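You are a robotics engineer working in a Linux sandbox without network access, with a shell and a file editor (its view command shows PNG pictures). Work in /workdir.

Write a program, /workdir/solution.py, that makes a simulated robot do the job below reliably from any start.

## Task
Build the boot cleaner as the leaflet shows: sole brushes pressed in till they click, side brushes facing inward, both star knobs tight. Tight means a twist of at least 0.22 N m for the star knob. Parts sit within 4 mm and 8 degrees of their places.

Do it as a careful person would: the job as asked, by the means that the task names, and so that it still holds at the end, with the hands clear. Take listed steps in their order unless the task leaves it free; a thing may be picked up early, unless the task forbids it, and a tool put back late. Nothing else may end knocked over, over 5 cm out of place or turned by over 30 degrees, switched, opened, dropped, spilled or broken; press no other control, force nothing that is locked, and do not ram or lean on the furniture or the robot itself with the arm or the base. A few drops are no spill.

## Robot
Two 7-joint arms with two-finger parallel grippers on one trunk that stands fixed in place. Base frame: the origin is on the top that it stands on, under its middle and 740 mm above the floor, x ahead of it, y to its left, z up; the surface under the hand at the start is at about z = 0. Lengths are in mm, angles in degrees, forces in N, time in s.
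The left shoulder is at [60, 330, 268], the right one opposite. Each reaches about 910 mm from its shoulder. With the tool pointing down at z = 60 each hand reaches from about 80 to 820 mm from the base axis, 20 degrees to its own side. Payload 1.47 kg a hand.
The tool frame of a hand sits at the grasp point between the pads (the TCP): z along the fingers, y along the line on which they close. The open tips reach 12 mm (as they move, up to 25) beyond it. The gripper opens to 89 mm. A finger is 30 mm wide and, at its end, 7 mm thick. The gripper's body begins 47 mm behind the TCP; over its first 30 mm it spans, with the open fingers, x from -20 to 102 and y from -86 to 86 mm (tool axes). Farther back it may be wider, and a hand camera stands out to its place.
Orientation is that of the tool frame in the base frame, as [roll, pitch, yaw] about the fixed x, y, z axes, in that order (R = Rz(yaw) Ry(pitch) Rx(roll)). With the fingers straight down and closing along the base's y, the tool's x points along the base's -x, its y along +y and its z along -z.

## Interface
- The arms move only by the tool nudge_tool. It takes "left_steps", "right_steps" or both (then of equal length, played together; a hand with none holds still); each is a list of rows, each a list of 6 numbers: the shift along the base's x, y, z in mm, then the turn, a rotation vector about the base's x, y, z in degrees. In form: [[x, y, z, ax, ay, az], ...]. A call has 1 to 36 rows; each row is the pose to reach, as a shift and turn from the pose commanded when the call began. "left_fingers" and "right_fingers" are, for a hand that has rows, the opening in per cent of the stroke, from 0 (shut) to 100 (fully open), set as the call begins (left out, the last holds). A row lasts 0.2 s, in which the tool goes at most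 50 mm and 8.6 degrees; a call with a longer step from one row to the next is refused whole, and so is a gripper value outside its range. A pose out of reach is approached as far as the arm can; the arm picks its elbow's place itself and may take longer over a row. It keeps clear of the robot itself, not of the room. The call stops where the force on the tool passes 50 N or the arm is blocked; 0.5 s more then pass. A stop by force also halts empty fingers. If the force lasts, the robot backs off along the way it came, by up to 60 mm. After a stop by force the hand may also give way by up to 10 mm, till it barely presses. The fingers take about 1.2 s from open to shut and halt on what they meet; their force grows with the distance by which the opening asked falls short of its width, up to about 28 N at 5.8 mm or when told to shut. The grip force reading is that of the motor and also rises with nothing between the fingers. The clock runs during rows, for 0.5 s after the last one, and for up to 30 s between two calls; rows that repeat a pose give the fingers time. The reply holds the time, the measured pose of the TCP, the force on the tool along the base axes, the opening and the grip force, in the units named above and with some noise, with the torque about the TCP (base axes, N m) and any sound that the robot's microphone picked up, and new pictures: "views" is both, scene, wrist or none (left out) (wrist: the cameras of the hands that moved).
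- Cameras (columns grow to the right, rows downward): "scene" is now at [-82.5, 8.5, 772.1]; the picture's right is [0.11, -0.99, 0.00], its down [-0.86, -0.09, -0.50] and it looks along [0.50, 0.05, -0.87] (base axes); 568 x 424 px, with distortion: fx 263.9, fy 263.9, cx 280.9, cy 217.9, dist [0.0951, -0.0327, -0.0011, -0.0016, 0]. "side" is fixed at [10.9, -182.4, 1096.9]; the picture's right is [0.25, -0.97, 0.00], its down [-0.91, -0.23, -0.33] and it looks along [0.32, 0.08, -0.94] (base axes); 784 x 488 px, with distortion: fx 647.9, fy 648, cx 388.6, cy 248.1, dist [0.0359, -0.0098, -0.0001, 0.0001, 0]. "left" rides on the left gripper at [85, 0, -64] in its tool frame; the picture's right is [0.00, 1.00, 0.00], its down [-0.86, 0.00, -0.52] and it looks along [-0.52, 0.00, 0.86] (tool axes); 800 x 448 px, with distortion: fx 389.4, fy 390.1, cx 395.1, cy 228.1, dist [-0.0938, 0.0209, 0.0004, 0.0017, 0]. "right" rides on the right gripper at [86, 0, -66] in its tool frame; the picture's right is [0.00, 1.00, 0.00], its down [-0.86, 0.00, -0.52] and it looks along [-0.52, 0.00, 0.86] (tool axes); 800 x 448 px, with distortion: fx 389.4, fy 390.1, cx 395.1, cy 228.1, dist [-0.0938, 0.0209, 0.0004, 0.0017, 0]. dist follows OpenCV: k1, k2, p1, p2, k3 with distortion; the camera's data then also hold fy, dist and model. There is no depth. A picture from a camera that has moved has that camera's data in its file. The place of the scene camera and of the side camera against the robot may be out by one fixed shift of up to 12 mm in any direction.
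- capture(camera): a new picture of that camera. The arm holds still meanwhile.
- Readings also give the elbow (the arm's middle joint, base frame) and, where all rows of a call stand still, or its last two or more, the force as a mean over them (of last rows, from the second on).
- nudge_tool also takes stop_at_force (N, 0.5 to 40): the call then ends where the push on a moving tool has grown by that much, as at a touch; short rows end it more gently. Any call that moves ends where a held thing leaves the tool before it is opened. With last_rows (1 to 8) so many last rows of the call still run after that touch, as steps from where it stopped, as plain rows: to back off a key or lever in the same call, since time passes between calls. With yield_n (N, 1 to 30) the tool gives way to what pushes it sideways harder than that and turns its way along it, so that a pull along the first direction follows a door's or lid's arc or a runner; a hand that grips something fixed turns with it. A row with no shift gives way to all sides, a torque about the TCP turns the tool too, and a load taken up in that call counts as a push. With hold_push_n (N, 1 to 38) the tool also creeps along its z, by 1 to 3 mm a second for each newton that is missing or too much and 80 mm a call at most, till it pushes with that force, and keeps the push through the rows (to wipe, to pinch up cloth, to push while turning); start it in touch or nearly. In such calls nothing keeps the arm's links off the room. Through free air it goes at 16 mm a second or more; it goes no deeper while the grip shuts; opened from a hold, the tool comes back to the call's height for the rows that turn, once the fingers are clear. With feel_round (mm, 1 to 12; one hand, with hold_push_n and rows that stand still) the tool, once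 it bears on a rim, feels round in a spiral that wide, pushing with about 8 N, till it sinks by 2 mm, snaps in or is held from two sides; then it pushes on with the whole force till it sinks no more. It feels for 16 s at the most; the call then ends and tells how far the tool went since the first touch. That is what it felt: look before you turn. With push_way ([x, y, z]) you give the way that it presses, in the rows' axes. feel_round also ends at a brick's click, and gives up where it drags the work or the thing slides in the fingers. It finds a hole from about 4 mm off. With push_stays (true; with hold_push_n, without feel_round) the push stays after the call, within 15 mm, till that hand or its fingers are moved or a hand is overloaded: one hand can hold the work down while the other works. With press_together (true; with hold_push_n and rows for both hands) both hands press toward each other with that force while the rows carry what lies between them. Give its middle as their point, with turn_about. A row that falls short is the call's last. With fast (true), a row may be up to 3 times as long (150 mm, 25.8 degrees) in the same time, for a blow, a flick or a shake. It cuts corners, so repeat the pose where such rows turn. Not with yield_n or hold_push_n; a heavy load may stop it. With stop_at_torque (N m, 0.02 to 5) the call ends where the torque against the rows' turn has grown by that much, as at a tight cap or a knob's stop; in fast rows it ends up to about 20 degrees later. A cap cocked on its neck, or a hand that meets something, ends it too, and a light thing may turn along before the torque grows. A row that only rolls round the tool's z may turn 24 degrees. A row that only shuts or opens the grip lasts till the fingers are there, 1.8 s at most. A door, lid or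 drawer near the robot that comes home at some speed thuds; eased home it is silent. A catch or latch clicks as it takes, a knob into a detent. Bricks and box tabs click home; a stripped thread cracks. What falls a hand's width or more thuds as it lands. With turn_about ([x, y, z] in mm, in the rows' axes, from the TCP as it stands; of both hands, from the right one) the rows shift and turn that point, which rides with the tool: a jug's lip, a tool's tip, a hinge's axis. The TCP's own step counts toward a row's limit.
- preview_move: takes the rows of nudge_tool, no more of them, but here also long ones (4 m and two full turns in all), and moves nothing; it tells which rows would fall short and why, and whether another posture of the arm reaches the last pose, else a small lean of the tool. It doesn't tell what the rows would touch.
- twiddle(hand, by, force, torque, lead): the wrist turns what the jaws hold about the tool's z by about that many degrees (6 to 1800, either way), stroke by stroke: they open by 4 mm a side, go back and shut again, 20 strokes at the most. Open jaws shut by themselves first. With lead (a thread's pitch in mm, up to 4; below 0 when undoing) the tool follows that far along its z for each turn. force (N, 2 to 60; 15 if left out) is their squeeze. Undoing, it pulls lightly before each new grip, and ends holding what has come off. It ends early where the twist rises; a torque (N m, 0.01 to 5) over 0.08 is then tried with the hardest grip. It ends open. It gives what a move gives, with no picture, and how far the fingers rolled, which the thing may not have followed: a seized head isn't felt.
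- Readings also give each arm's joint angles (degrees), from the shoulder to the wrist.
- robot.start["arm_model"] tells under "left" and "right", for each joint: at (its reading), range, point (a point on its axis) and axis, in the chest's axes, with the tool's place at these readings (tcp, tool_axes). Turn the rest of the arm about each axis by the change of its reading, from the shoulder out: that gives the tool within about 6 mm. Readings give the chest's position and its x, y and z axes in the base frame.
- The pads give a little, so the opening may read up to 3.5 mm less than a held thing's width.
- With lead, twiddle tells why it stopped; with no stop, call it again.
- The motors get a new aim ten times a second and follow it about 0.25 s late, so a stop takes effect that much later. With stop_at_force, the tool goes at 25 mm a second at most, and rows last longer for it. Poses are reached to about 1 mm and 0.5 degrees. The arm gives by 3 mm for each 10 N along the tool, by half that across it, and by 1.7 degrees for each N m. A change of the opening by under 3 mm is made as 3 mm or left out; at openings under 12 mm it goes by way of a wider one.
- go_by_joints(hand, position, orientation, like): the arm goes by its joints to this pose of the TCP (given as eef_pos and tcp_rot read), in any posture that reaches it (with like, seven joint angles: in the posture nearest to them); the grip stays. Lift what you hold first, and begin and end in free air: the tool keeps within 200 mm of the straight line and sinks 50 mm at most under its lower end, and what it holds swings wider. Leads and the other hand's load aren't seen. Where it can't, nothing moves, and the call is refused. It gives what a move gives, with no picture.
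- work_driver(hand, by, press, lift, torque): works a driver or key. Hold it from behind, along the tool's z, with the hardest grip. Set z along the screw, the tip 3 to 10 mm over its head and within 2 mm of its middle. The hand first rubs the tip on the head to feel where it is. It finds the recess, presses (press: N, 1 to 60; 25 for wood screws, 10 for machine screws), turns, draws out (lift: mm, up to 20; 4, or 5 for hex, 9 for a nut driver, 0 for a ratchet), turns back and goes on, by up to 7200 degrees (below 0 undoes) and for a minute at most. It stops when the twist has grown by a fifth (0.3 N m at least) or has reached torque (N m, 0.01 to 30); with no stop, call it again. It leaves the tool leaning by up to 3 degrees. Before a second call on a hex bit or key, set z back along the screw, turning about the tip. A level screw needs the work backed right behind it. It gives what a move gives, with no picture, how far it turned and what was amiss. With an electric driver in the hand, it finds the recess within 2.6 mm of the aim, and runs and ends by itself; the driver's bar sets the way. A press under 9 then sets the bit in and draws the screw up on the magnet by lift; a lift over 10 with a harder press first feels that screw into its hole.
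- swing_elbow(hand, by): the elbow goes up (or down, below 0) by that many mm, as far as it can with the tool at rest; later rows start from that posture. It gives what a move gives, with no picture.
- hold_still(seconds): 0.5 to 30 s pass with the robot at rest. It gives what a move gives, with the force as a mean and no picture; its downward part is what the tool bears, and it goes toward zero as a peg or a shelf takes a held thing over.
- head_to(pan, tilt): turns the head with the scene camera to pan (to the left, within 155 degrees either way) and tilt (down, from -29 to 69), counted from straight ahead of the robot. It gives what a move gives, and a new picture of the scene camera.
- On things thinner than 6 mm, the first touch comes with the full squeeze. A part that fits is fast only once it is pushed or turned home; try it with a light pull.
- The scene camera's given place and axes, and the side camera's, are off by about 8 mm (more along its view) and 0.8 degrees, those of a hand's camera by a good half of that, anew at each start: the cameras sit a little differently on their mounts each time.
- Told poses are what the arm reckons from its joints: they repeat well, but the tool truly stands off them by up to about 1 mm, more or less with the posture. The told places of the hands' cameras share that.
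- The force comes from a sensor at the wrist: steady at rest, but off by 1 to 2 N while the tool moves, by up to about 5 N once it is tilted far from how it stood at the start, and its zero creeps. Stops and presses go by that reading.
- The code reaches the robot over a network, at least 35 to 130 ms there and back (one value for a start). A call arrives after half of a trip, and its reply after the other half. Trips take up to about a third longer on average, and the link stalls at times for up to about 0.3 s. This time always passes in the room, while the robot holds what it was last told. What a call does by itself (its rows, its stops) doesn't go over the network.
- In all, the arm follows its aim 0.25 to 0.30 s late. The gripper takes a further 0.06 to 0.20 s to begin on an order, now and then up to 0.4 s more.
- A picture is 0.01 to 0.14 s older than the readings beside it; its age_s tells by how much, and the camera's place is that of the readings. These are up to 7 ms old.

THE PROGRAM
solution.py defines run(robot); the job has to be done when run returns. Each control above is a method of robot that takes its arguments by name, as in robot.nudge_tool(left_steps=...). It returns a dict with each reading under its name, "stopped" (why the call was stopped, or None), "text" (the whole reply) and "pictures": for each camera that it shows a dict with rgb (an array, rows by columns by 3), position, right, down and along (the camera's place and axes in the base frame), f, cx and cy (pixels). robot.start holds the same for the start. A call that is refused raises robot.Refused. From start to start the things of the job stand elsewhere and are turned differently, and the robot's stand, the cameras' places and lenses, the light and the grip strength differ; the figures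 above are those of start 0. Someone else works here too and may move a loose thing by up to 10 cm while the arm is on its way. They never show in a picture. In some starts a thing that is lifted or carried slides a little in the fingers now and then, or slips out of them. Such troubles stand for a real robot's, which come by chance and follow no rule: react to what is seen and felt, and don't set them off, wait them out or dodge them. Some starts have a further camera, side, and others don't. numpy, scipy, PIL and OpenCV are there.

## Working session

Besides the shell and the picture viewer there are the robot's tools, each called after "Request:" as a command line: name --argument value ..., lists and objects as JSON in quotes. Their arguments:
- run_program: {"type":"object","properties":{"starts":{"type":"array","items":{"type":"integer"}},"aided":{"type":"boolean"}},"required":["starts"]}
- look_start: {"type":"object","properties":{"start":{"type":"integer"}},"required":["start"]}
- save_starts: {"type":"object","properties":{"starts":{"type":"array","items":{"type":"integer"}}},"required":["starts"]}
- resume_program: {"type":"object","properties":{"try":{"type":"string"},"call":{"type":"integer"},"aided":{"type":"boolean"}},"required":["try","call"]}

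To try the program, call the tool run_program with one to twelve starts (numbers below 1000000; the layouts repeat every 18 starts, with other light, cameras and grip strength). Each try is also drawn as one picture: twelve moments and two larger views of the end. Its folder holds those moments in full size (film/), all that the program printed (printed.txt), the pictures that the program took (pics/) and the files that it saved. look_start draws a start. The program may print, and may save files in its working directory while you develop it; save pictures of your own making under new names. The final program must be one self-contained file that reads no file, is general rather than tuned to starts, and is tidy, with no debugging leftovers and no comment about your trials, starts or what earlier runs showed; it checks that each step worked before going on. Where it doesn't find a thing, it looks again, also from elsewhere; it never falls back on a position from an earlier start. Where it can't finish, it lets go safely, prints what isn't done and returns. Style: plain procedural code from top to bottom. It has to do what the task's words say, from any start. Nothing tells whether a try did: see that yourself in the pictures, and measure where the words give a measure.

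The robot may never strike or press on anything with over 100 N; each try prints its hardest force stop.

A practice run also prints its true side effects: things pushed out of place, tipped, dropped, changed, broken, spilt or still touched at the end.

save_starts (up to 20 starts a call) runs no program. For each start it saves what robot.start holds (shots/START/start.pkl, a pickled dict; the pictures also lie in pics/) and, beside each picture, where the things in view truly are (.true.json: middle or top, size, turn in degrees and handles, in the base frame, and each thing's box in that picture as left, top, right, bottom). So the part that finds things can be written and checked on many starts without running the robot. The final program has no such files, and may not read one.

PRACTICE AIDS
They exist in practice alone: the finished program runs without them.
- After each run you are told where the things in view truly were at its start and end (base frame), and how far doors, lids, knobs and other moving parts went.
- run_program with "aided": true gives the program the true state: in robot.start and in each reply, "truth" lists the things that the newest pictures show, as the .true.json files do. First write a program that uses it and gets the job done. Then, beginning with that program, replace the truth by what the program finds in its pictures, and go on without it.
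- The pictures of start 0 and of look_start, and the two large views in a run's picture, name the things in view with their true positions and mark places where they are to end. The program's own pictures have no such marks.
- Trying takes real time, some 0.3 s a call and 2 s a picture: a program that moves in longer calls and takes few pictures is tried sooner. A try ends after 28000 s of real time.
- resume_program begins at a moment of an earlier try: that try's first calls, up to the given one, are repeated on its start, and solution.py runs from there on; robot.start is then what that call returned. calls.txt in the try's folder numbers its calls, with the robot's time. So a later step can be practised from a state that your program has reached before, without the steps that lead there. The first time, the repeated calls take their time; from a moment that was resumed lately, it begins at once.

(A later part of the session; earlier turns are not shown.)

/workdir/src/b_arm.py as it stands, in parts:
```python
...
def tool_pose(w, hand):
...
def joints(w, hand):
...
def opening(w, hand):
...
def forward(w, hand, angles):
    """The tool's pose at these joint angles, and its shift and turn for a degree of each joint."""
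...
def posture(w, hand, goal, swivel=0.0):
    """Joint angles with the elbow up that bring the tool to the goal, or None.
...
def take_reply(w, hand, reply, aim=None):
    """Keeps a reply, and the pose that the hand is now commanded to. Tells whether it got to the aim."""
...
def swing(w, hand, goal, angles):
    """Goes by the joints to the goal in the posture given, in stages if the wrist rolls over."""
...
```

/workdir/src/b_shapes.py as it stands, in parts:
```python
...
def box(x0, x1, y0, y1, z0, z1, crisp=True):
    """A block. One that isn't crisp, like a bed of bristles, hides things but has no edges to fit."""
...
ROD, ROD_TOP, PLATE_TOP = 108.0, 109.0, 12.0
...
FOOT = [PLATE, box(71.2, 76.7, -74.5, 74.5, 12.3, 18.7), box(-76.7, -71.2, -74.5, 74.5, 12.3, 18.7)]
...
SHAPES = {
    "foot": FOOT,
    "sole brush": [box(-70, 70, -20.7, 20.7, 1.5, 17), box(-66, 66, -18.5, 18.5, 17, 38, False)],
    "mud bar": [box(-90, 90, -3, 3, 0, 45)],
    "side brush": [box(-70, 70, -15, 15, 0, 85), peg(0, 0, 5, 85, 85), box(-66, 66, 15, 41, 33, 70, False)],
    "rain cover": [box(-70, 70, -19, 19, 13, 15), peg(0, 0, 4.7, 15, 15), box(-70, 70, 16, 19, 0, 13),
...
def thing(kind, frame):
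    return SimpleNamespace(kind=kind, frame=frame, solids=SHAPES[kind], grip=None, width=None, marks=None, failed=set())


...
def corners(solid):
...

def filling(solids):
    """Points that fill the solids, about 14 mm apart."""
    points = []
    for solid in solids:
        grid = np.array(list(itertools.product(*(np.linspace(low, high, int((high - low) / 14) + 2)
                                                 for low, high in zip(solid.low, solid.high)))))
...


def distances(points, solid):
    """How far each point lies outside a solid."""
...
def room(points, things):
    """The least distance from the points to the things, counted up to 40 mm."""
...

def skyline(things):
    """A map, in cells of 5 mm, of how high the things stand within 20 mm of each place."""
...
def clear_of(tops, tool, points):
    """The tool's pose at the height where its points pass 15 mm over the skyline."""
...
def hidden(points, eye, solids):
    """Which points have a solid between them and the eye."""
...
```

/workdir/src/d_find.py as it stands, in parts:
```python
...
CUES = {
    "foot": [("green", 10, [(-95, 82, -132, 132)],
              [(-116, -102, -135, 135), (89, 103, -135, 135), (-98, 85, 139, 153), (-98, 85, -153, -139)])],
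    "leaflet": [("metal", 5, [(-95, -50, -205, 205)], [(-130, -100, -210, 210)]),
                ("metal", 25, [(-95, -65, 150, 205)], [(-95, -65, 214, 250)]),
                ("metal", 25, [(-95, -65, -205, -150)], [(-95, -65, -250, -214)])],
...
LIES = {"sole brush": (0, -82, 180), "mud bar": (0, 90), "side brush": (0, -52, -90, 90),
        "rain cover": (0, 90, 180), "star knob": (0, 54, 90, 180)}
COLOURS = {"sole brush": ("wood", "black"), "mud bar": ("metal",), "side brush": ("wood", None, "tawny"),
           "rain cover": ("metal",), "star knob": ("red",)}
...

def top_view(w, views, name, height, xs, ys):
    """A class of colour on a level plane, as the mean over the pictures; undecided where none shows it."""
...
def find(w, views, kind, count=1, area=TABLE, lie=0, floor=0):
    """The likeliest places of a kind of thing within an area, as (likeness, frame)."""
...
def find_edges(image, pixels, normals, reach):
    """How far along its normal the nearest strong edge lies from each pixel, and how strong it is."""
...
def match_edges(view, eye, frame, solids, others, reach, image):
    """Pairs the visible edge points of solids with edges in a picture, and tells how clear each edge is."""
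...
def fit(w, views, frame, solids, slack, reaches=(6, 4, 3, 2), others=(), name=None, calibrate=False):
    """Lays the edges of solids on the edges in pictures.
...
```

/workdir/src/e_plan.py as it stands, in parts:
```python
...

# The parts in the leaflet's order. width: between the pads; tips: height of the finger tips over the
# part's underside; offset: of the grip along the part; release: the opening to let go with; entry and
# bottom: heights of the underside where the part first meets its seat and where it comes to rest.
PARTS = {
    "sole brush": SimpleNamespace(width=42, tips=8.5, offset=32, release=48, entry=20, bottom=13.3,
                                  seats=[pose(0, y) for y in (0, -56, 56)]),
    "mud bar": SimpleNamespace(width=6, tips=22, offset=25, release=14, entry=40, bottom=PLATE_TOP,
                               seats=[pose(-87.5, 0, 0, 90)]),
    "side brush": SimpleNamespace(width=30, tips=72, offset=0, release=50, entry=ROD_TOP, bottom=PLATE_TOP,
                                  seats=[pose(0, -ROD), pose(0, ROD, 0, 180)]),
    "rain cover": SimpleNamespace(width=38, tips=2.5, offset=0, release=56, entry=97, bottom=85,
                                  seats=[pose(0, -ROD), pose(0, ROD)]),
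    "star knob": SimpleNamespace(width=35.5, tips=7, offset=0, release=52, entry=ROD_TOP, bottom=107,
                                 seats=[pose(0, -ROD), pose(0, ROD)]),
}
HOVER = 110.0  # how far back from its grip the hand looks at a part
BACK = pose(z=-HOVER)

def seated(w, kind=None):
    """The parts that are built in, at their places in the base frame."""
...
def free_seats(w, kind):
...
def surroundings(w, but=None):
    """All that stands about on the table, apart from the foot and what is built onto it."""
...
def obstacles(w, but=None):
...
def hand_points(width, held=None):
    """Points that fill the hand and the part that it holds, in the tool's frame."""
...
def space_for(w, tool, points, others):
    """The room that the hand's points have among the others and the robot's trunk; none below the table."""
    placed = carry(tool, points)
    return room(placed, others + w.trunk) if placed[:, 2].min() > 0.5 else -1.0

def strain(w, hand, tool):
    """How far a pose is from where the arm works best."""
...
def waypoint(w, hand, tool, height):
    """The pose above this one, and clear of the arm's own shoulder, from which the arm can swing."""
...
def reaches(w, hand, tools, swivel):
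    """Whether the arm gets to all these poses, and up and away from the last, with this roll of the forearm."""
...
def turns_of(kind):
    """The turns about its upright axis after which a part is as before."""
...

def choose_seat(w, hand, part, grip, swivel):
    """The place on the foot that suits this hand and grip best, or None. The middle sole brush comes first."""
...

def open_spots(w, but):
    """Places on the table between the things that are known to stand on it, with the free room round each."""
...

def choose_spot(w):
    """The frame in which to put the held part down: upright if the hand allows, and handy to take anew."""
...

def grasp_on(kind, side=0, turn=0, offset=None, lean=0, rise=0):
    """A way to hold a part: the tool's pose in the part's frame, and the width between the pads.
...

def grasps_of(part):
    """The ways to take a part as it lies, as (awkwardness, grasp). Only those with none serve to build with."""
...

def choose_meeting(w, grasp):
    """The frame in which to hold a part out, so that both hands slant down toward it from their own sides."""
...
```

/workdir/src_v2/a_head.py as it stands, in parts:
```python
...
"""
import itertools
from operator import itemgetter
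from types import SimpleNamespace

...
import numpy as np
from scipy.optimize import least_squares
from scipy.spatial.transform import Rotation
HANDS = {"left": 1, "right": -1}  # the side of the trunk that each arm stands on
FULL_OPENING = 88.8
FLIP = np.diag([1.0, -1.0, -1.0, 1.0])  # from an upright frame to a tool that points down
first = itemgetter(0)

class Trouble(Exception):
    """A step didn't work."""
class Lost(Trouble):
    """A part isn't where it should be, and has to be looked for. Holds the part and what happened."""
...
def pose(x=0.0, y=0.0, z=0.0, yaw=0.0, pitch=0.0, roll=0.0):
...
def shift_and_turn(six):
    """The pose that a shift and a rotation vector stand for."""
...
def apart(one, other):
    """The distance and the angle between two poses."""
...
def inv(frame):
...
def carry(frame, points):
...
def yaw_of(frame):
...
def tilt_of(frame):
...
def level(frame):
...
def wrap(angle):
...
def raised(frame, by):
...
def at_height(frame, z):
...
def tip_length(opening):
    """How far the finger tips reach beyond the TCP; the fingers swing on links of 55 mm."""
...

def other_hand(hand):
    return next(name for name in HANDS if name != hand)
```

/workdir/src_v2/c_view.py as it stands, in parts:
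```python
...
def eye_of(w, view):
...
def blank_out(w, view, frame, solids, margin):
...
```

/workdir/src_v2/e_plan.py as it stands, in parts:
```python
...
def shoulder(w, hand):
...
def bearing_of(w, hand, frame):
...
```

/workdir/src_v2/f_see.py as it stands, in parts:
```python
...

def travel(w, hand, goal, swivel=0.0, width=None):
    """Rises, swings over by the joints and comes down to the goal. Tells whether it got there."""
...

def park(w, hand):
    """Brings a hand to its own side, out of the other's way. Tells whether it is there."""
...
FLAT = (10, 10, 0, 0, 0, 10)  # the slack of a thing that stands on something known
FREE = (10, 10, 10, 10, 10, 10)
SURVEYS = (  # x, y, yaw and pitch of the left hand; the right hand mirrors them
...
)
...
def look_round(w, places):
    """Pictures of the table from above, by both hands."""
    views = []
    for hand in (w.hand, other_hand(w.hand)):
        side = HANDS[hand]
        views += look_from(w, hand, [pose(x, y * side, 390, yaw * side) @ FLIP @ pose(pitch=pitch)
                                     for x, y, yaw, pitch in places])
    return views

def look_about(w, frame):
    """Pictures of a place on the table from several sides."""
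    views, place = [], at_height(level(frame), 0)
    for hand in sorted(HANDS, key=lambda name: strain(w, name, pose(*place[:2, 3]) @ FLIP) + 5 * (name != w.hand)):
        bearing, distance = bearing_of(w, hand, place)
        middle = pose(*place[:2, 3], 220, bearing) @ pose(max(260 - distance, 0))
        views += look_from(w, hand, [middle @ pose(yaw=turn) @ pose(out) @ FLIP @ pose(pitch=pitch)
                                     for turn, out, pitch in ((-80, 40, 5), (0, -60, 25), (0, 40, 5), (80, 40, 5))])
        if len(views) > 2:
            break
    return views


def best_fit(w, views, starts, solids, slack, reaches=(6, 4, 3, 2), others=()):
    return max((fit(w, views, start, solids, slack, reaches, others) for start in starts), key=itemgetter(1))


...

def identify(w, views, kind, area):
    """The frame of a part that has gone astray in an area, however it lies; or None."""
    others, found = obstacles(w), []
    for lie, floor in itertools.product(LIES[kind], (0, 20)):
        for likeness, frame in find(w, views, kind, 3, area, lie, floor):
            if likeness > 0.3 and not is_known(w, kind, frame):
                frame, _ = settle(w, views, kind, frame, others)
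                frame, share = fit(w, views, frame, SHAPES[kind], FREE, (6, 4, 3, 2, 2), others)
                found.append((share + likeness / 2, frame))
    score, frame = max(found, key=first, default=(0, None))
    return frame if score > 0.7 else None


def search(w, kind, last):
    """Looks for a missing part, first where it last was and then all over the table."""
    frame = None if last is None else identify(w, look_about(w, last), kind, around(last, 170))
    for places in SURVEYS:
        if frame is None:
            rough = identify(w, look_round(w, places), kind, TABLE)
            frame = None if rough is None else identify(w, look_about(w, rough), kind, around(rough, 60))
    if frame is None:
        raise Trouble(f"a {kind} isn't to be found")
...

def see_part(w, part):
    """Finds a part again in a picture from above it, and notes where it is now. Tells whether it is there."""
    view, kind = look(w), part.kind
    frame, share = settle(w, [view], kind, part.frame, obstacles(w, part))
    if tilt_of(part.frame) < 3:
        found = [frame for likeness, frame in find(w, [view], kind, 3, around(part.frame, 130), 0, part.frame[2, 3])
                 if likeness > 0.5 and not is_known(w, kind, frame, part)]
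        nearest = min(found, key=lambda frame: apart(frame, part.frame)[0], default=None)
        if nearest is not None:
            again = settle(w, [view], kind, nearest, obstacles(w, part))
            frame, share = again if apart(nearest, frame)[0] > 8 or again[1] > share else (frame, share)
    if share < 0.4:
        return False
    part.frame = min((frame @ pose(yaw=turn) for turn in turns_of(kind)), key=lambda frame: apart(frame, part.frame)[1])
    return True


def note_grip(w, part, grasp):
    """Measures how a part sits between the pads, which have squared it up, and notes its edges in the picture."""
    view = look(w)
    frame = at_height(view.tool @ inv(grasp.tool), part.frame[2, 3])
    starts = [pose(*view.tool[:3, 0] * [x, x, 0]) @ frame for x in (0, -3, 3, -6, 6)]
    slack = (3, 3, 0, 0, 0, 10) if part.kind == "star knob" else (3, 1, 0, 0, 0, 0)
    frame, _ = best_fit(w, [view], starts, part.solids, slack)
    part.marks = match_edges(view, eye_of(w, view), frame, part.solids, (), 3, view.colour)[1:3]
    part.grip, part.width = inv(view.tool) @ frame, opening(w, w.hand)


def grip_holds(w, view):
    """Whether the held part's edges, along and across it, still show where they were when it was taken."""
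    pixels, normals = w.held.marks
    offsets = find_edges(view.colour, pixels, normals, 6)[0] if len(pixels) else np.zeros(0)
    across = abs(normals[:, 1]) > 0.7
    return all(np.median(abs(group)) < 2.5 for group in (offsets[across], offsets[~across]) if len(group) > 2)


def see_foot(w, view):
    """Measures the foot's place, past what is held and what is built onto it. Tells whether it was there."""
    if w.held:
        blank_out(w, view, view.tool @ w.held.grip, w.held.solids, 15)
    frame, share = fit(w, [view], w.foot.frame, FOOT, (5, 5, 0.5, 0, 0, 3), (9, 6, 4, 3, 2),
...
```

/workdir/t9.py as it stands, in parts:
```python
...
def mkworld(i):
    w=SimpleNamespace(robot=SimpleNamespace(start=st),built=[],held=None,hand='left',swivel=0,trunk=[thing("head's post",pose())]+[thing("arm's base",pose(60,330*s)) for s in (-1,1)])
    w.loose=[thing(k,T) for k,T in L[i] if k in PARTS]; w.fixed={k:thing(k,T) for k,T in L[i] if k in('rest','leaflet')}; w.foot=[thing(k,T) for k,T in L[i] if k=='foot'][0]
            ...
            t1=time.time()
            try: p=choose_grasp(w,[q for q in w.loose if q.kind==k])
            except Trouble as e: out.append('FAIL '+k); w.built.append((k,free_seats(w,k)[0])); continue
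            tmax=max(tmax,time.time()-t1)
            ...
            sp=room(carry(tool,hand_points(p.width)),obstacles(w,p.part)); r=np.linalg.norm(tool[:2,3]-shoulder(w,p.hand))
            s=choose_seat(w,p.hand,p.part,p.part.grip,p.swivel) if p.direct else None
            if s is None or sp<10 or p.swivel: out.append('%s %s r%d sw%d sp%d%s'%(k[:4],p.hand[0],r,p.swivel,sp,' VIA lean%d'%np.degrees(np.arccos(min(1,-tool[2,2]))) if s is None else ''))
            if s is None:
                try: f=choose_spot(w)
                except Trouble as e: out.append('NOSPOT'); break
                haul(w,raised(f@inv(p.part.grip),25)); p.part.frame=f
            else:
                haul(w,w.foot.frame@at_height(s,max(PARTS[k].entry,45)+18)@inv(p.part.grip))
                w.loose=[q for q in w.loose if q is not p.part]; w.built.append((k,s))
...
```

View /tmp/o30.png

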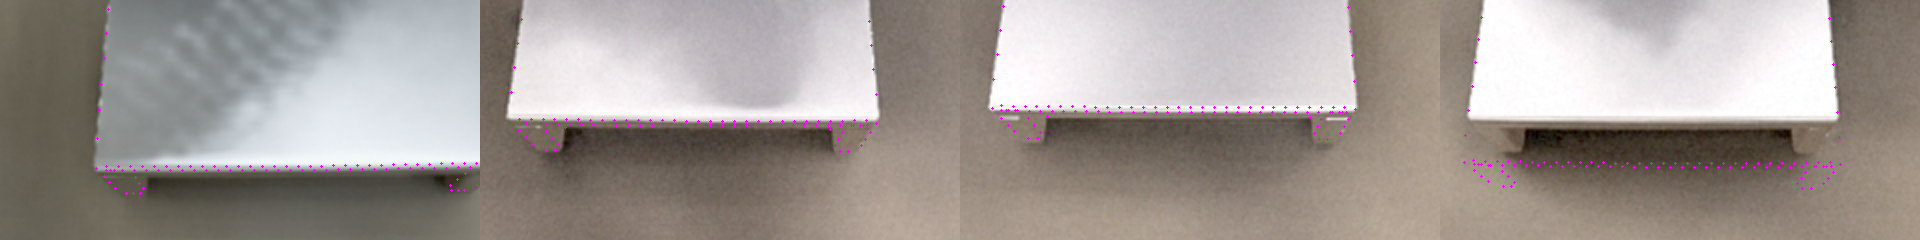

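```bash
cd /workdir; python3 - <<'EOF'
def sub(path, a, b, new):
    s=open(path).read(); i=s.index(a); j=s.index(b,i) if b else len(s); open(path,'w').write(s[:i]+new+s[j:])
def rep(path, a, b):
    s=open(path).read(); assert a in s,(path,a); open(path,'w').write(s.replace(a,b))
rep('src/a_head.py','from scipy.optimize import least_squares','from scipy.optimize import linprog')
rep('src/a_head.py','first = itemgetter(0)','first, second = itemgetter(0), itemgetter(1)')
rep('src/a_head.py','''def other_hand(hand):''','''def tips_gain(width, narrower):
    return tip_length(narrower) - tip_length(width)


def other_hand(hand):''')
rep('src/b_shapes.py','''    return SimpleNamespace(kind=kind, frame=frame, solids=SHAPES[kind], grip=None, width=None, marks=None, failed=set())''',
'''    """A thing on the table. One that is held also has its grip: its frame in the tool's."""
    return SimpleNamespace(kind=kind, frame=frame, solids=SHAPES[kind], grip=None, width=None, side=0, marks=None)''')
rep('src/b_shapes.py','''def filling(solids):
    """Points that fill the solids, about 14 mm apart."""''','''def filling(solids, spacing=14):
    """Points that fill the solids."""''')
rep('src/b_shapes.py','int((high - low) / 14)','int((high - low) / spacing)')
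rep('src/b_shapes.py','''def skyline(things):''','''def come_to_rest(kind, frame, things):
    """The frame in which a part rests on the table and on the things that reach no higher than its middle."""
    points = carry(frame, filling(SHAPES[kind], 6))
    middle, floors = points.mean(axis=0), np.zeros(len(points))
    for other in things:
        local = carry(inv(other.frame), points)
        for solid in other.solids:
            local[:, 2] = solid.high[2]
            tops = carry(other.frame, local)[:, 2]
            floors = np.maximum(floors, tops * (distances(local, solid) < 0.1) * (tops < middle[2] + 12))
    levers = np.column_stack([np.ones(len(points)), points[:, :2] - middle[:2]])
    rise, along, across = linprog([1, 0, 0], -levers, points[:, 2] - floors,
                                  bounds=[(None, None), (-0.4, 0.4), (-0.4, 0.4)]).x
    return shift_and_turn([*middle + [0, 0, rise], *np.degrees([across, -along, 0])]) @ pose(*-middle) @ frame


def skyline(things):''')
sub('src/d_find.py','COLOURS = {','def top_view','''COLOURS = {"sole brush": {"wood": [0], "black": [1]}, "mud bar": {"metal": [0]}, "star knob": {"red": [0]},
           "side brush": {"wood": [0], "tawny": [2]}, "rain cover": {"metal": [0, 2, 3]}}


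def lying(kind, lie):
    """The frame of a part that lies on the table, turned about its length."""
    frame = pose(roll=lie)
    return raised(frame, -min(carry(frame, corners(solid))[:, 2].min() for solid in SHAPES[kind]) if lie else 0)


def cues_of(kind, lie):
    if not lie:
        return CUES[kind]
    cues, frame = [], lying(kind, lie)
    for name, numbers in COLOURS[kind].items():
        ends = carry(frame, np.vstack([corners(SHAPES[kind][number]) for number in numbers]))
        (x0, y0, _), (x1, y1, top) = ends.min(axis=0), ends.max(axis=0)
        middle, sky = carry(inv(frame), [[0, (y0 + y1) / 2, top], [0, (y0 + y1) / 2, 999]])
        if len(COLOURS[kind]) == 1 or not hidden(middle[None], sky, SHAPES[kind])[0]:
            ring = [(x0 - 14, x0 - 5, y0, y1), (x1 + 5, x1 + 14, y0, y1), (x0, x1, y0 - 14, y0 - 5),
                    (x0, x1, y1 + 5, y1 + 14)]
            cues.append((name, top, [(x0 + 2, x1 - 2, y0 + 2, y1 - 2)], ring))
    return cues


''')
sub('src/e_plan.py','def choose_seat(','def open_spots(','''def seats_for(w, hand, part, grip, swivel):
    """The free places on the foot that suit this hand and grip, the best first. The middle sole brush leads."""
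    kind = part.kind
    choice, points = [], hand_points(PARTS[kind].release)
    for seat, turn in itertools.product(free_seats(w, kind)[:3 if w.built else 1], turns_of(kind)):
        place = seat @ pose(z=PARTS[kind].bottom, yaw=turn)
        tool = w.foot.frame @ place @ inv(grip)
        space = space_for(w, tool, points, surroundings(w, part))
        if space > 5 and reaches(w, hand, [tool], swivel):
            choice.append((strain(w, hand, tool) - min(space, 25), place))
    return [place for _, place in sorted(choice, key=first)]


''')
sub('src/e_plan.py','def choose_spot(','def grasp_on(','''def spots_for(w):
    """Frames in which to put the held part down, the best first: upright if the hand allows, and handy to take anew."""
    part, hand = w.held, w.hand
    others, outline = obstacles(w, part), filling([box(-75, 75, -45, 45, 0, 10)])
    points, grasp = hand_points(part.width + 16), inv(part.grip)
    across = (pose(roll=-part.side) @ grasp)[:2, 1]
    square = pose(yaw=-np.degrees(np.arctan2(across[0], -across[1]))) @ pose(roll=-part.side)
    for pitch in (0, 12, -12, 54, -54, 90, -90, 102, -102) if part.kind == "star knob" else (0,):
        stance = pose(pitch=pitch) @ square
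        stance = raised(stance, -min(carry(stance, filling(part.solids))[:, 2].min(), 0))
        if carry(stance @ grasp, points)[:, 2].min() < -2:
            continue
        choice = []
        for (spot, free), turn in itertools.product(open_spots(w, part), range(-180, 180, 30)):
            bearing, distance = bearing_of(w, hand, spot)
            frame = spot @ pose(yaw=bearing + turn)
            if 270 < distance < 560 and free > 45:
                way, turning = apart(frame @ stance @ grasp, w.aim[hand])
                choice.append((way / 15 + turning / 20 - room(carry(frame, outline), others), frame @ stance))
        for _, frame in sorted(choice, key=first)[:150]:
            tool, anew = frame @ grasp, thing(part.kind, level(frame))
            if space_for(w, raised(tool, 3), points, others) > 8 and reaches(w, hand, [tool], w.swivel):
                if tilt_of(frame) > 20 or choose_grasp(w, [anew], part, (0,), 50):
                    yield frame


''')
sub('src/e_plan.py','def grasps_of(','def choose_meeting(','''def on_table(part):
    """Whether a part lies flat on the table, or stands in the rest, so that its place is known exactly."""
    lowest = carry(part.frame, filling(part.solids))[:, 2].min()
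    return abs(part.frame[2, 0]) < 1e-3 and lowest < (7 if part.kind == "mud bar" else 3)


def grasps_of(part):
    """The ways to take a part as it lies, as (awkwardness, grasp). Only those with none serve to build with."""
    kind, tilt = part.kind, tilt_of(part.frame)
    if kind == "star knob" and tilt > 25:
        uphill = np.degrees(np.arctan2(part.frame[2, 1], part.frame[2, 0]))
        turns = range(0, 360, 180 if tilt < 160 else 30)
        for turn, lean, depth in itertools.product(turns, range(-180, 180, 10), (9, 3)):
            tool = pose(z=18, yaw=uphill + turn) @ FLIP @ pose(pitch=lean) @ pose(z=depth - tip_length(35.5))
            if tilt_of(part.frame @ tool @ FLIP) < 62:
                yield 110 + abs(lean) - depth, SimpleNamespace(tool=tool, width=35.5, side=0)
        return
    own, exact = PARTS[kind].offset, tilt < 1 and on_table(part)
    turns, offsets = (range(0, 360, 30), {0}) if kind == "star knob" else ((0, 180), {own, -50, -25, 0, 25, 50})
    for side in (0, 90, -90, 180):
        if tilt_of(part.frame @ pose(roll=side)) < (40 if side else 60):
            for turn, offset, lean, rise in itertools.product(turns, sorted(offsets), (0, -14, 14, -26, 26), (0, 4)):
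                awkward = 100 + abs(side) + abs(lean) / 2 + abs(offset - 25 * bool(side)) / 3 + 3 * rise
                plain = exact and (offset, lean, rise) == (own, 0, 0)
                yield 0 if plain else awkward, grasp_on(kind, side, turn, offset, lean, rise)


def has_failed(w, hand, swivel, tool):
    return any(way == (hand, swivel) and np.all(apart(tool, old) < [10, 6]) for way, old in w.failed)


def choose_grasp(w, parts, but=None, swivels=(0, -168, 168), limit=np.inf):
    """The best way to take one of these parts that hasn't failed yet and costs less than the limit, or None."""
    best = None
    ways = [(awkward, part, grasp) for part in parts for awkward, grasp in grasps_of(part) if awkward < limit]
    for (awkward, part, grasp), extra in itertools.product(sorted(ways, key=first), (24, 12, 6)):
        least, width = awkward + (24 - extra) / 2, min(grasp.width + extra, FULL_OPENING)
        if least >= limit or width < grasp.width + 2:
            continue
        tool, points, others = part.frame @ grasp.tool, hand_points(width), obstacles(w, but or part)
        space = min(space_for(w, tool @ pose(z=-back), points, others) for back in (0, HOVER / 2, HOVER))
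        for hand, swivel in itertools.product(HANDS, swivels) if space > -4 else ():
            cost = least + 2 * max(22 - space, 0) + 60 * (space < 2) + strain(w, hand, tool) + 5 * (hand != w.hand)
            cost += {0: 0, -168: 25, 168: 35}[swivel]
            if cost < limit and not has_failed(w, hand, swivel, tool) and reaches(w, hand, [tool, tool @ BACK], swivel):
                direct = not awkward and bool(seats_for(w, hand, part, inv(grasp.tool), swivel))
                cost += 0 if direct or awkward else 100
                if cost < limit:
                    limit = cost
                    best = SimpleNamespace(part=part, hand=hand, swivel=swivel, grasp=grasp, width=width, direct=direct)
    return best


''')
rep('src/e_plan.py','''if placed[:, 2].min() > 0.5 else -1.0''','''if placed[:, 2].min() > 0.5 else -40.0''')
sub('src/e_plan.py','def choose_meeting(',None,'''def meetings_for(w, grasp):
    """Frames in which to hold a part out, so that both hands slant down toward it from their own sides."""
    part, giver, taker = w.held, w.hand, other_hand(w.hand)
    tools = {giver: inv(part.grip), taker: grasp.tool}
    up, left = -tools["left"][:3, 2] - tools["right"][:3, 2], tools["right"][:3, 2] - tools["left"][:3, 2]
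    stance = np.eye(4)
    stance[:3, :3] = Rotation.align_vectors([[0, 0, 1], [0, 1, 0]], [up, left])[0].as_matrix()
    points = np.vstack([carry(tool, hand_points(70)) for tool in tools.values()] + [filling(part.solids)])
    tops, choice = skyline(obstacles(w, part)), []
    for x, y, turn in itertools.product(range(300, 500, 40), range(-120, 121, 40), (-40, -20, 0, 20, 40)):
        frame = raised(clear_of(tops, pose(x, y, 0, turn) @ stance, points), 10)
        choice.append((frame[2, 3] + abs(y) / 5 + abs(turn) / 2, frame))
    for _, frame in sorted(choice, key=first):
        if all(reaches(w, hand, [frame @ tool, frame @ tool @ BACK], 0) for hand, tool in tools.items()):
            if not has_failed(w, taker, 0, frame @ grasp.tool):
                yield frame

''')
sub('src/f_see.py','def travel(','def park(','''def travel(w, hand, goal, swivel=0, width=None):
    """Raises an empty hand, swings it over by the joints and lowers it to the goal. Tells whether it got there."""
    points, others = hand_points(max(opening(w, hand), width or 0)), obstacles(w) + w.trunk
    for floor in (165, 245, 325):
        start, end = (waypoint(w, hand, tool, floor) for tool in (w.aim[hand], goal))
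        angles = posture(w, hand, end, swivel)
        if angles is None:
            continue
        if width is not None or apart(start, w.aim[hand])[0] > 3:
            move(w, hand, start, width=width)
        path = (forward(w, hand, between)[0] for between in np.linspace(joints(w, hand), angles, 16))
        if min(room(carry(tool, points), others) for tool in path) < (15 if floor < 300 else 0):
            continue
        if swing(w, hand, end, angles) and in_reach(w, hand, goal):
            return apart(end, goal)[0] < 1 or move(w, hand, goal, step=30)
    return False


def ways_to(w, goal):
    """Ways to carry the held part to above the goal, the best first: just clear of the things, and off the trunk."""
    hand, start = w.hand, w.aim[w.hand]
    ends = [posture(w, hand, tool, w.swivel) for tool in (start, goal)]
    if ends[1] is None:
        return []
    ends[0] = joints(w, hand) if ends[0] is None else ends[0]
    coarse = [forward(w, hand, angles)[0] for angles in np.linspace(*ends, 9)]
    count = int(max(sum(map(apart, coarse, coarse[1:])) / [22, 7.5])) + 2
    direct = [forward(w, hand, angles)[0] for angles in np.linspace(*ends, count)]
    aside = np.cross(goal[:3, 3] - start[:3, 3], [0, 0, 1])
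    aside /= max(np.linalg.norm(aside), 200)
    tops, points, ways = skyline(obstacles(w, w.held)), hand_points(w.held.width, w.held), []
    held = carry(w.held.grip, filling(w.held.solids))
    for bulge in (0, 50, -50, 100, -100, 150, -150):
        bows = bulge * np.sin(np.linspace(0, np.pi, count))
        path = [clear_of(tops, pose(*aside * bow) @ tool, points) for tool, bow in zip(direct, bows)]
        heights = np.array([start[2, 3]] + [tool[2, 3] for tool in path] + [goal[2, 3]])
        heights = np.minimum(np.maximum.accumulate(heights)[2:], np.maximum.accumulate(heights[::-1])[:1:-1])
        path = [at_height(tool, z) for tool, z in zip(path, heights)]
        gaps = np.array([room(carry(tool, held), w.trunk) for tool in path])
        if gaps.min() > min(25, gaps[0] - 3, gaps[-1] - 3):
            ways.append((heights.mean() + abs(bulge) / 6 + 3 * (40 - gaps.min()), path))
    return [path for _, path in sorted(ways, key=first)]


def haul(w, goal):
    """Carries the held part to the goal, if there is a way that the arm can go. Tells whether it got there."""
    for path in ways_to(w, goal):
        if in_reach(w, w.hand, *path, goal):
            return move(w, w.hand, *path, step=36) and move(w, w.hand, goal, step=5, stop_at_force=15)
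    return False


''')
sub('src/f_see.py','def look_about(','def best_fit(','''def look_about(w, frame):
    """Pictures of a place on the table from several sides."""
    views, place, points = [], pose(*frame[:2, 3]), hand_points(0)
    for hand in sorted(HANDS, key=lambda name: abs(bearing_of(w, name, place)[1] - 380) + 60 * (name != w.hand)):
        last = -np.inf
        for turn, pitch in itertools.product(range(-150, 181, 30), (5, 25, -10)):
            tool = place @ pose(yaw=bearing_of(w, hand, place)[0] + turn) @ FLIP @ pose(pitch=pitch) @ pose(60, 0, -200)
            if turn > last + 60 and space_for(w, tool, points, obstacles(w)) > 30 and reaches(w, hand, [tool], 0):
                seen = look_from(w, hand, [tool])
                views, last = views + seen, turn if seen else last
        if len(views) > 2:
            break
    return views


''')
rep('src/f_see.py','key=itemgetter(1))','key=second)')
sub('src/f_see.py','def identify(','def search(','''def identify(w, views, kind, area):
    """The frame of a part that has gone astray in an area, however it lies and on whatever; or None."""
    others, found = obstacles(w), []
    for lie, floor in itertools.product(LIES[kind], (0, 18, 45, 97)) if views else ():
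        for likeness, frame in find(w, views, kind, 3, area, lie, floor):
            if likeness < 0.25 or is_known(w, kind, frame):
                continue
            rested = come_to_rest(kind, frame, others) if floor else frame
            rise = carry(rested, filling(SHAPES[kind]))[:, 2].mean() - carry(frame, filling(SHAPES[kind]))[:, 2].mean()
            if rise < -min(floor - 1, 20) and floor:
                continue
            frame, share = settle(w, views, kind, rested, others)
            if floor:
                frame, share = fit(w, views, come_to_rest(kind, frame, others), SHAPES[kind], FREE, (6, 4, 3, 2), others)
            sunk = max(-room(carry(frame, filling(SHAPES[kind], 6)), others), 0)
            found.append((share + likeness / 2 - 0.04 * bool(floor) - 0.02 * sunk, frame))
    score, frame = max(found, key=first, default=(0, None))
    return frame if score > 0.55 else None


''')
rep('src/f_see.py','FREE = (10, 10, 10, 10, 10, 10)','FREE = (5, 5, 3, 5, 5, 5)')
sub('src/f_see.py','def see_part(',None,'''def see_part(w, part):
    """Finds an upright part again in a picture from above it, and notes where it is now. Tells whether it is there."""
    view, kind, others = look(w), part.kind, obstacles(w, part)
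    frame, share = settle(w, [view], kind, part.frame, others)
    found = [frame for likeness, frame in find(w, [view], kind, 3, around(part.frame, 130), 0, part.frame[2, 3])
             if likeness > 0.5 and not is_known(w, kind, frame, part)]
    nearest = min(found, key=lambda frame: apart(frame, part.frame)[0], default=None)
    if nearest is not None:
        again = settle(w, [view], kind, nearest, others)
        frame, share = again if apart(nearest, frame)[0] > 8 or again[1] > share else (frame, share)
    if share < 0.35:
        return False
    part.frame = min((frame @ pose(yaw=turn) for turn in turns_of(kind)), key=lambda frame: apart(frame, part.frame)[1])
    return True


def see_between(w, part, grasp):
    """Measures how a part sits between the shut pads, which have squared it up, and notes its edges in the picture.

    Tells how well the picture shows the part there.
    """
    view, grip = look(w), inv(grasp.tool)
    grip[[0, 2], 3] = (inv(view.tool) @ part.frame)[[0, 2], 3]
    slack = (3, 3, 0, 0, 0, 10) if part.kind == "star knob" else (3, 1, 0, 0, 0, 0)
    starts = [view.tool @ pose(x) @ grip for x in (0, -2, 2, -4, 4, -6, 6)]
    frame, share = best_fit(w, [view], starts, part.solids, slack)
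    grip[0, 3] = (inv(view.tool) @ frame)[0, 3] if share > 0.35 else grip[0, 3]
    part.marks = match_edges(view, eye_of(w, view), frame, part.solids, (), 3, view.colour)
    part.grip, part.width, part.side = grip, opening(w, w.hand), grasp.side
    return share


def grip_holds(view, marks):
    """Whether the held part's edges, along and across it, still show where they were when it was taken."""
    offsets = find_edges(view.colour, marks.pixels, marks.normals, 6)[0]
    clear, across = marks.clarity > 0.4, abs(marks.normals[:, 1]) > 0.7
    groups = offsets[clear & across], offsets[clear & ~across]
    return all(np.median(abs(group)) < 2.5 for group in groups if len(group) > 2)


def see_foot(w, view):
    """Measures the foot's place, past what is held and what is built onto it. Tells whether it was there."""
    blank_out(w, view, view.tool @ w.held.grip, w.held.solids, 15)
    frame, share = fit(w, [view], w.foot.frame, FOOT, (5, 5, 0, 0, 0, 0), (9, 6, 4, 3, 2),
                       seated(w) + surroundings(w, w.held))
    if share > 0.48:
        w.foot.frame = frame
    return share > 0.48


def see_seated(w, part, place):
    """Whether a picture shows the part in its place on the foot."""
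    view, frame = look(w), w.foot.frame @ place
    starts = [frame @ pose(yaw=turn) for turn in ((-20, 0, 20) if part.kind == "star knob" else (0,))]
    found, share = best_fit(w, [view], starts, part.solids, (3, 3, 1, 0, 0, 10), (8, 5, 3, 2), obstacles(w, part))
    return share > 0.35 and apart(found, frame)[0] < 4

''')
EOF
cat > src/g_steps.py <<'EOF'

# ---------------------------------------------------------------- the steps

# Shifts of the tool at which to try a seat, nearest first. The camera is less sure along the tool's x.
SEARCH = sorted(((1.8 * (column + row % 2 / 2), 1.3 * row) for column in range(-3, 4) for row in range(-2, 3)),
                key=lambda shift: np.hypot(shift[0] / 1.4, shift[1]))[:23]


def set_fingers(w, width):
    move(w, w.hand, w.aim[w.hand], width=width)


def close_on(w, part, grasp, width, leeway=0):
    """Feels its way in along the fingers and grips. Tells whether the part is held.

    With no leeway, the fingers must get all the way in, and the part must be as wide as it should.
    """
    hand, tool = w.hand, part.frame @ grasp.tool
    if not in_reach(w, hand, tool):
        return False
    there = move(w, hand, tool, step=5, stop_at_force=5)
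    if not there and apart(w.aim[hand], tool)[0] < leeway:
        there = move(w, hand, w.aim[hand] @ pose(z=-1 - tips_gain(width, grasp.width)))
    if there:
        set_fingers(w, 0)
        if opening(w, hand) > 4 and abs(opening(w, hand) - grasp.width) < 3.5 + 2 * leeway:
            if see_between(w, part, grasp) > 0.35 or leeway:
                return True
        set_fingers(w, width)
    move(w, hand, tool @ BACK, step=20)
    return False


def take(w, plan):
    """Looks at a part from above and grips it. Tells whether the hand now holds it."""
    part, grasp, expected = plan.part, plan.grasp, plan.part.frame
    upright = on_table(part) and tilt_of(expected) < 1
    use(w, plan.hand)
    w.failed.append(((plan.hand, plan.swivel), expected @ grasp.tool))
    if not travel(w, w.hand, expected @ grasp.tool @ BACK, plan.swivel, plan.width):
        return False
    if upright:
        if not see_part(w, part):
            raise Lost(part, "isn't where it was")
        if part.kind == "mud bar" and expected[2, 3] > 3:
            w.fixed["rest"].frame = at_height(part.frame, 0)
        if part.kind == "star knob":
            grasp.tool = pose(yaw=yaw_of(expected) - yaw_of(part.frame)) @ grasp.tool
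        if np.any(apart(expected @ grasp.tool, part.frame @ grasp.tool) > [12, 8]):
            w.failed.pop()
            return False
    if close_on(w, part, grasp, plan.width, 0 if upright else 8):
        w.held, w.swivel = part, plan.swivel
        w.failed.pop()
    elif not upright:
        raise Lost(part, "couldn't be gripped as it lies")
    return w.held is part


def let_go(w, width, back):
    """Opens the fingers and draws them back along their length."""
    w.held = None
    set_fingers(w, min(width, FULL_OPENING))
    move(w, w.hand, w.aim[w.hand] @ pose(z=-back), step=20)


def put_down(w):
    """Sets the held part down on a free spot of the table."""
    part = w.held
    frame = next((spot for spot in itertools.islice(spots_for(w), 25) if haul(w, raised(spot @ inv(part.grip), 25))), None)
    if frame is None:
        raise Trouble(f"the {part.kind} can't be brought to a free spot")
    move(w, w.hand, raised(frame @ inv(part.grip), -8), step=3, stop_at_force=5)
    let_go(w, part.width + 16, HOVER)
    part.frame = at_height(level(frame), 0)
    if tilt_of(frame) > 20:
        raise Lost(part, "has yet to be turned up")


def hand_over(w):
    """Passes the held part to the other hand, which takes it a quarter turn nearer to its top. Tells whether it did."""
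    part, giver, taker = w.held, w.hand, other_hand(w.hand)
    grasp = grasp_on(part.kind, part.side - 90 * np.sign(part.side), 180 * (part.grip[0, 0] > 0),
                     max(PARTS[part.kind].offset, 25))
    if not any(haul(w, frame @ inv(part.grip)) for frame in itertools.islice(meetings_for(w, grasp), 12)):
        return False
    tool, width, release = part.frame @ grasp.tool, min(grasp.width + 30, FULL_OPENING), part.width + 20
    w.hand, w.held = taker, None
    passed = travel(w, taker, tool @ BACK, width=width) and close_on(w, part, grasp, width, 3)
    w.hand = giver
    if passed:
        let_go(w, release, HOVER)
    else:
        w.failed.append(((taker, 0), tool))
    w.held, w.swivel = part, 0
    use(w, taker if passed else giver)
    return passed


def underside(w):
    """The height of the held part over the foot's underside."""
    return (tool_pose(w, w.hand) @ w.held.grip)[2, 3]


def lower_into(w, place):
    """Lowers the held part into its place on the foot, by sight and touch. Tells whether it went in."""
    part, data = w.held, PARTS[w.held.kind]

    def tool_at(height, shift):
        return w.foot.frame @ at_height(place, height) @ inv(part.grip) @ pose(*shift)

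    if not grip_holds(view := look(w), part.marks):
        return False
    see_foot(w, view)
    for number, shift in enumerate(SEARCH):
        move(w, w.hand, tool_at(min(data.entry + 4, underside(w)), shift), step=6)
        for height, step, force in ((data.entry - 6, 1.5, 4), (data.bottom + 10, 5, 16), (data.bottom - 4, 1.5, 7)):
            if height < underside(w) and not move(w, w.hand, tool_at(height, shift), step=step, stop_at_force=force):
                break
        if underside(w) < data.bottom + data.leeway:
            return True
        move(w, w.hand, raised(w.aim[w.hand], 5), step=5)
        if number % 2 == 0 and not grip_holds(look(w), part.marks):
            break
    return False


def press_home(w, place):
    """Presses on a sole brush's bristles with the shut fingers. Tells whether it clicked."""
    turn = 180 * (abs(wrap(yaw_of(w.aim[w.hand]) - yaw_of(w.foot.frame @ place))) > 90)
    for along, force in ((0, 26), (0, 38), (35, 38), (-35, 38)):
        if w.clicked:
            break
        touch = w.foot.frame @ place @ pose(along, 0, 38 + tip_length(0), turn) @ FLIP
        move(w, w.hand, raised(touch, 14), step=8, width=0)
        move(w, w.hand, raised(touch, -8), step=3, stop_at_force=4)
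        take_reply(w, w.hand, w.robot.nudge_tool(**{w.hand + "_steps": [[0] * 6] * 8}, hold_push_n=force))
        move(w, w.hand, raised(w.aim[w.hand], 30), step=10)
    return w.clicked


def tighten(w):
    """Screws the held knob down its rod till the twist rises. Tells whether it did."""
    start, w.held = tool_pose(w, w.hand), None
    for _ in range(6):
        take_reply(w, w.hand, w.robot.twiddle(hand=w.hand, by=1800, lead=1.25, torque=0.4))
        if w.reply["stopped"]:
            break
    return "torque" in (w.reply["stopped"] or "") and start[2, 3] - tool_pose(w, w.hand)[2, 3] > 4


def build_in(w):
    """Carries the held part to a free seat and fits it there. If it doesn't go in, it stays in the hand."""
    part, data = w.held, PARTS[w.held.kind]
    for place in seats_for(w, w.hand, part, part.grip, w.swivel):
        if haul(w, w.foot.frame @ at_height(place, max(data.entry, 45) + 18) @ inv(part.grip)):
            break
    else:
        return
    w.clicked = False
    if not lower_into(w, place):
        return
    if part.kind == "star knob":
        done, place = tighten(w), at_height(place, 100)
        let_go(w, data.release, 50)
    else:
        let_go(w, data.release, 50)
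        done = press_home(w, place) if part.kind == "sole brush" else see_seated(w, part, place)
    if not done:
        raise Lost(part, "isn't fast in its seat")
    w.loose = [other for other in w.loose if other is not part]
    w.built.append((part.kind, place))
    w.failed.clear()


def fetch(w, kind):
    """Takes a part of the kind, those that lie on the foot first, and builds it in if the grip allows."""
    parts = [part for part in w.loose if part.kind == kind]
    in_way = [part for part in parts if room(carry(part.frame, filling(part.solids)), [w.foot] + seated(w)) < 8]
    plan = choose_grasp(w, in_way or parts)
    if plan is None:
        raise Trouble(f"no hand can take a {kind}")
    exact = on_table(plan.part) and not plan.swivel
    if take(w, plan):
        while exact and plan.part.side and hand_over(w):
            plan.direct = kind == "mud bar" and not plan.part.side
        if plan.direct:
            build_in(w)


def note_loss(w, part):
    """Keeps a part that still hangs in the fingers in hand; strikes any other off the known parts."""
    if w.held:
        w.held = None
        set_fingers(w, 0)
        if opening(w, w.hand) > 4:
            w.held, part.width, part.grip = part, opening(w, w.hand), pose(z=8) @ part.grip
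            return
    w.loose = [other for other in w.loose if other is not part]
    w.last_seen = part.frame


def build(w, kind):
    """Builds in all parts of a kind, whatever becomes of them on the way."""
    for _ in range(20 + 10 * len(PARTS[kind].seats)):
        if not free_seats(w, kind):
            return
        try:
            if w.held:
                put_down(w)
            elif sum(part.kind == kind for part in w.loose) < len(free_seats(w, kind)):
                search(w, kind, w.last_seen)
            else:
                fetch(w, kind)
        except Lost as lost:
            print(f"The {kind} {lost.args[1]}.")
            note_loss(w, lost.args[0])
    raise Trouble(f"a {kind} won't go into its place")


def leave_off(w):
    """Sets down what is still held, straight down if need be, and takes both hands away."""
    with suppress(Trouble, w.robot.Refused):
        if w.held:
            put_down(w)
    with suppress(Trouble, w.robot.Refused):
        if w.held:
            move(w, w.hand, at_height(w.aim[w.hand], 20), step=4, stop_at_force=5)
            let_go(w, w.held.width + 16, HOVER)
    w.held = None
    for hand in (w.hand, other_hand(w.hand)):
        with suppress(w.robot.Refused):
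            park(w, hand)


def new_world(robot):
    """What the program knows: the hands, the foot, the loose parts, those built in and the fixed things."""
    w = SimpleNamespace(robot=robot, reply=robot.start, hand="left", swivel=0, held=None, clicked=False, foot=None,
                        loose=[], built=[], fixed={}, failed=[], last_seen=None, calibrated=set(),
                        mount={hand: np.eye(4) for hand in HANDS})
    w.aim = {hand: tool_pose(w, hand) for hand in HANDS}
    w.trunk = [thing("head's post", pose())] + [thing("arm's base", pose(*shoulder(w, hand))) for hand in HANDS]
    return w


def run(robot):
    w = new_world(robot)
    try:
        survey(w)
        for kind in PARTS:
            build(w, kind)
    except (Trouble, robot.Refused) as trouble:
        print(f"Stopped, since {trouble}.")
    leave_off(w)
    missing = [f"{len(free_seats(w, kind))} {kind}" for kind in PARTS if free_seats(w, kind)]
    print(f"Not built in: {', '.join(missing)}." if missing else "The boot cleaner is built.")
EOF
python3 - <<'EOF'
def rep(path, a, b):
    s=open(path).read(); assert a in s,(path,a); open(path,'w').write(s.replace(a,b))
rep('/workdir/src/a_head.py','import itertools\n','import itertools\nfrom contextlib import suppress\n')
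rep('/workdir/src/f_see.py','''    views = []
    for places in SURVEYS:
        views += look_round(w, places)''','''    views = []
    for hand in HANDS:
        move(w, hand, at_height(w.aim[hand], 400))
    for places in SURVEYS:
        views += look_round(w, places)''')
s=open('/workdir/src/e_plan.py').read()
a=s.index('# The parts in the leaflet'); b=s.index('HOVER =')
s=s[:a]+'''# The parts in the leaflet's order. width: between the pads; tips: height of the finger tips over the
# part's underside; offset: of the grip along the part; release: the opening to let go with; entry and
# bottom: heights of the underside where the part first meets its seat and where it comes to rest;
# leeway: how far above the bottom it still counts as in.
PARTS = {
    "sole brush": SimpleNamespace(width=42, tips=8.5, offset=32, release=48, entry=20, bottom=13.3, leeway=1.5,
                                  seats=[pose(0, y) for y in (0, -56, 56)]),
    "mud bar": SimpleNamespace(width=6, tips=22, offset=25, release=14, entry=40, bottom=PLATE_TOP, leeway=2.5,
                               seats=[pose(-87.5, 0, 0, 90)]),
    "side brush": SimpleNamespace(width=30, tips=72, offset=0, release=50, entry=ROD_TOP, bottom=PLATE_TOP, leeway=3,
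                                  seats=[pose(0, -ROD), pose(0, ROD, 0, 180)]),
    "rain cover": SimpleNamespace(width=38, tips=2.5, offset=0, release=56, entry=97, bottom=85, leeway=3,
                                  seats=[pose(0, -ROD), pose(0, ROD)]),
    "star knob": SimpleNamespace(width=35.5, tips=7, offset=0, release=52, entry=ROD_TOP, bottom=107, leeway=1.3,
                                 seats=[pose(0, -ROD), pose(0, ROD)]),
}
'''+s[b:]
open('/workdir/src/e_plan.py','w').write(s)
EOF
python3 - <<'EOF'
s=open('/workdir/t9.py').read()
s=s.replace("swivel=0,trunk","swivel=0,failed=[],trunk")
s=s.replace("""            try: p=choose_grasp(w,[q for q in w.loose if q.kind==k])
            except Trouble as e: out""","""            p=choose_grasp(w,[q for q in w.loose if q.kind==k])
            if p is None: out""")
s=s.replace("choose_seat(w,p.hand,p.part,p.part.grip,p.swivel)","seats_for(w,p.hand,p.part,p.part.grip,p.swivel)[0]")
s=s.replace("""                try: f=choose_spot(w)
                except Trouble as e: out.append('NOSPOT'); break
                haul(w,raised(f@inv(p.part.grip),25)); p.part.frame=f""","""                t1=time.time(); f=next((f for f in spots_for(w) if haul(w,raised(f@inv(p.part.grip),25))),None)
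                if f is None: out.append('NOSPOT'); break
                out.append('spot %.1fs'%(time.time()-t1)); p.part.frame=level(f)""")
s=s.replace("                haul(w,w.foot.frame@at_height(s,max(PARTS[k].entry,45)+18)@inv(p.part.grip))","                if not haul(w,w.foot.frame@at_height(s,max(PARTS[k].entry,45)+18)@inv(p.part.grip)): HL.append('travel')")
open('/workdir/t9.py','w').write(s)
EOF
(OMP_NUM_THREADS=1 python3 t9.py 0 1 2 3 4 5 6 7 8 > /tmp/a.txt 2>&1 & OMP_NUM_THREADS=1 python3 t9.py 9 10 11 12 13 14 15 16 17 > /tmp/b.txt 2>&1; wait); cat /tmp/a.txt /tmp/b.txt
```

```text
0 4 s max 1.1 sole r r221 sw168 sp32 | star r r218 sw-168 sp40
      so:64/23 so:122/12 so:122/21 mu:117/15 si:127/26 si:127/17 ra:124/17 ra:124/14 st:127/14 st:127/14
1 3 s max 0.6 sole l r266 sw0 sp7 | mud  r r612 sw0 sp5 | rain l r173 sw168 sp40 | rain r r178 sw168 sp40
      so:63/14 so:122/10 so:104/19 mu:117/16 si:127/14 si:127/16 ra:124/15 ra:124/17 st:127/16 st:127/15
2 4 s max 1.3 rain l r192 sw-168 sp40 | rain r r217 sw-168 sp40 | star l r374 sw0 sp0
      so:62/15 so:122/17 so:122/23 mu:117/15 si:127/14 si:127/14 ra:132/19 ra:124/12 st:127/18 st:127/17
3 3 s max 1.1 sole l r213 sw-168 sp23 | rain l r208 sw-168 sp27
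      so:122/23 so:122/21 so:121/25 mu:117/31 si:127/20 si:127/37 ra:124/15 ra:124/27 st:127/14 st:127/15
4 4 s max 1.4 sole l r188 sw-168 sp25 | rain r r186 sw-168 sp40 | rain l r150 sw-168 sp31
      so:122/26 so:104/27 so:123/25 mu:60/25 si:127/13 si:127/15 ra:124/18 ra:130/18 st:127/17 st:127/25
5 7 s max 2.7 sole r r264 sw0 sp4 | sole l r146 sw-168 sp26 | rain r r148 sw-168 sp20 VIA lean14 | spot 1.7s
      so:83/18 so:104/10 so:106/16 mu:118/13 si:127/15 si:127/17 ra:124/16 ra:53/14 ra:124/22 st:127/12 st:127/16
6 8 s max 3.1 rain l r218 sw-168 sp7 | star l r124 sw0 sp32 VIA lean26 | spot 1.9s
      so:122/21 so:122/12 so:104/27 mu:118/13 si:126/14 si:127/35 ra:124/18 ra:124/15 st:127/24 st:25/10 st:127/14
7 8 s max 4.5 rain r r182 sw-168 sp40 | star r r196 sw-168 sp11 | star r r125 sw-168 sp11
      so:63/19 so:115/14 so:122/12 mu:60/28 si:127/18 si:127/13 ra:124/34 ra:124/19 st:127/23 st:127/18
8 3 s max 0.7 sole l r220 sw-168 sp40 | rain l r144 sw-168 sp16 | star l r150 sw-168 sp10
      so:122/16 so:104/22 so:115/55 mu:118/15 si:127/16 si:127/17 ra:124/19 ra:125/50 st:127/17 st:127/18
9 3 s max 0.6 sole r r333 sw-168 sp19 | star r r177 sw-168 sp40
      so:122/20 so:115/11 so:122/28 mu:117/14 si:127/16 si:127/31 ra:124/16 ra:124/11 st:127/15 st:127/21
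10 4 s max 1.2 sole l r198 sw-168 sp40 | rain r r181 sw168 sp12 | star l r162 sw-168 sp40
      so:122/15 so:122/27 so:115/23 mu:118/15 si:127/16 si:127/35 ra:124/16 ra:124/20 st:127/16 st:127/15
11 3 s max 0.9 mud  l r548 sw0 sp8 | star l r218 sw-168 sp40
      so:122/24 so:122/22 so:104/11 mu:118/14 si:127/16 si:126/28 ra:124/23 ra:124/12 st:127/20 st:127/23
12 8 s max 3.4 sole l r350 sw0 sp5 | rain r r153 sw-168 sp40 | rain r r411 sw0 sp40 VIA lean0 | spot 1.8s
      so:62/13 so:122/26 so:122/21 mu:118/15 si:126/18 si:126/16 ra:124/42 ra:50/23 ra:124/23 st:126/14 st:126/17
13 6 s max 0.9 rain l r145 sw-168 sp40 | rain r r207 sw0 sp35 VIA lean14 | spot 2.2s
      so:62/21 so:122/10 so:104/15 mu:60/22 si:127/17 si:127/21 ra:130/42 ra:44/11 ra:124/21 st:127/12 st:127/19
14 4 s max 1.4 sole l r335 sw0 sp5 | sole r r191 sw-168 sp33 | star l r181 sw-168 sp28
      so:122/21 so:122/12 so:122/48 mu:117/16 si:127/34 si:127/28 ra:124/15 ra:124/21 st:127/21 st:127/18
15 9 s max 3.9 sole l r335 sw-168 sp40 | sole l r225 sw168 sp40 | rain r r157 sw-168 sp40 | star r r225 sw0 sp40 VIA lean14 | spot 2.2s
      so:89/27 so:115/24 so:122/27 mu:117/26 si:127/17 si:127/15 ra:124/15 ra:124/35 st:127/26 st:24/6 st:138/27
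16 9 s max 5.0 side l r188 sw168 sp40 | rain r r149 sw168 sp40 | star r r180 sw0 sp28 VIA lean14 | spot 1.7s
      so:64/13 so:122/19 so:122/24 mu:118/13 si:127/16 si:127/28 ra:124/16 ra:125/18 st:127/15 st:24/8 st:127/17
17 3 s max 0.6 sole r r159 sw-168 sp18 | rain l r182 sw-168 sp40
      so:122/23 so:115/24 so:128/38 mu:117/14 si:127/14 si:127/22 ra:124/21 ra:124/26 st:127/23 st:127/16
```

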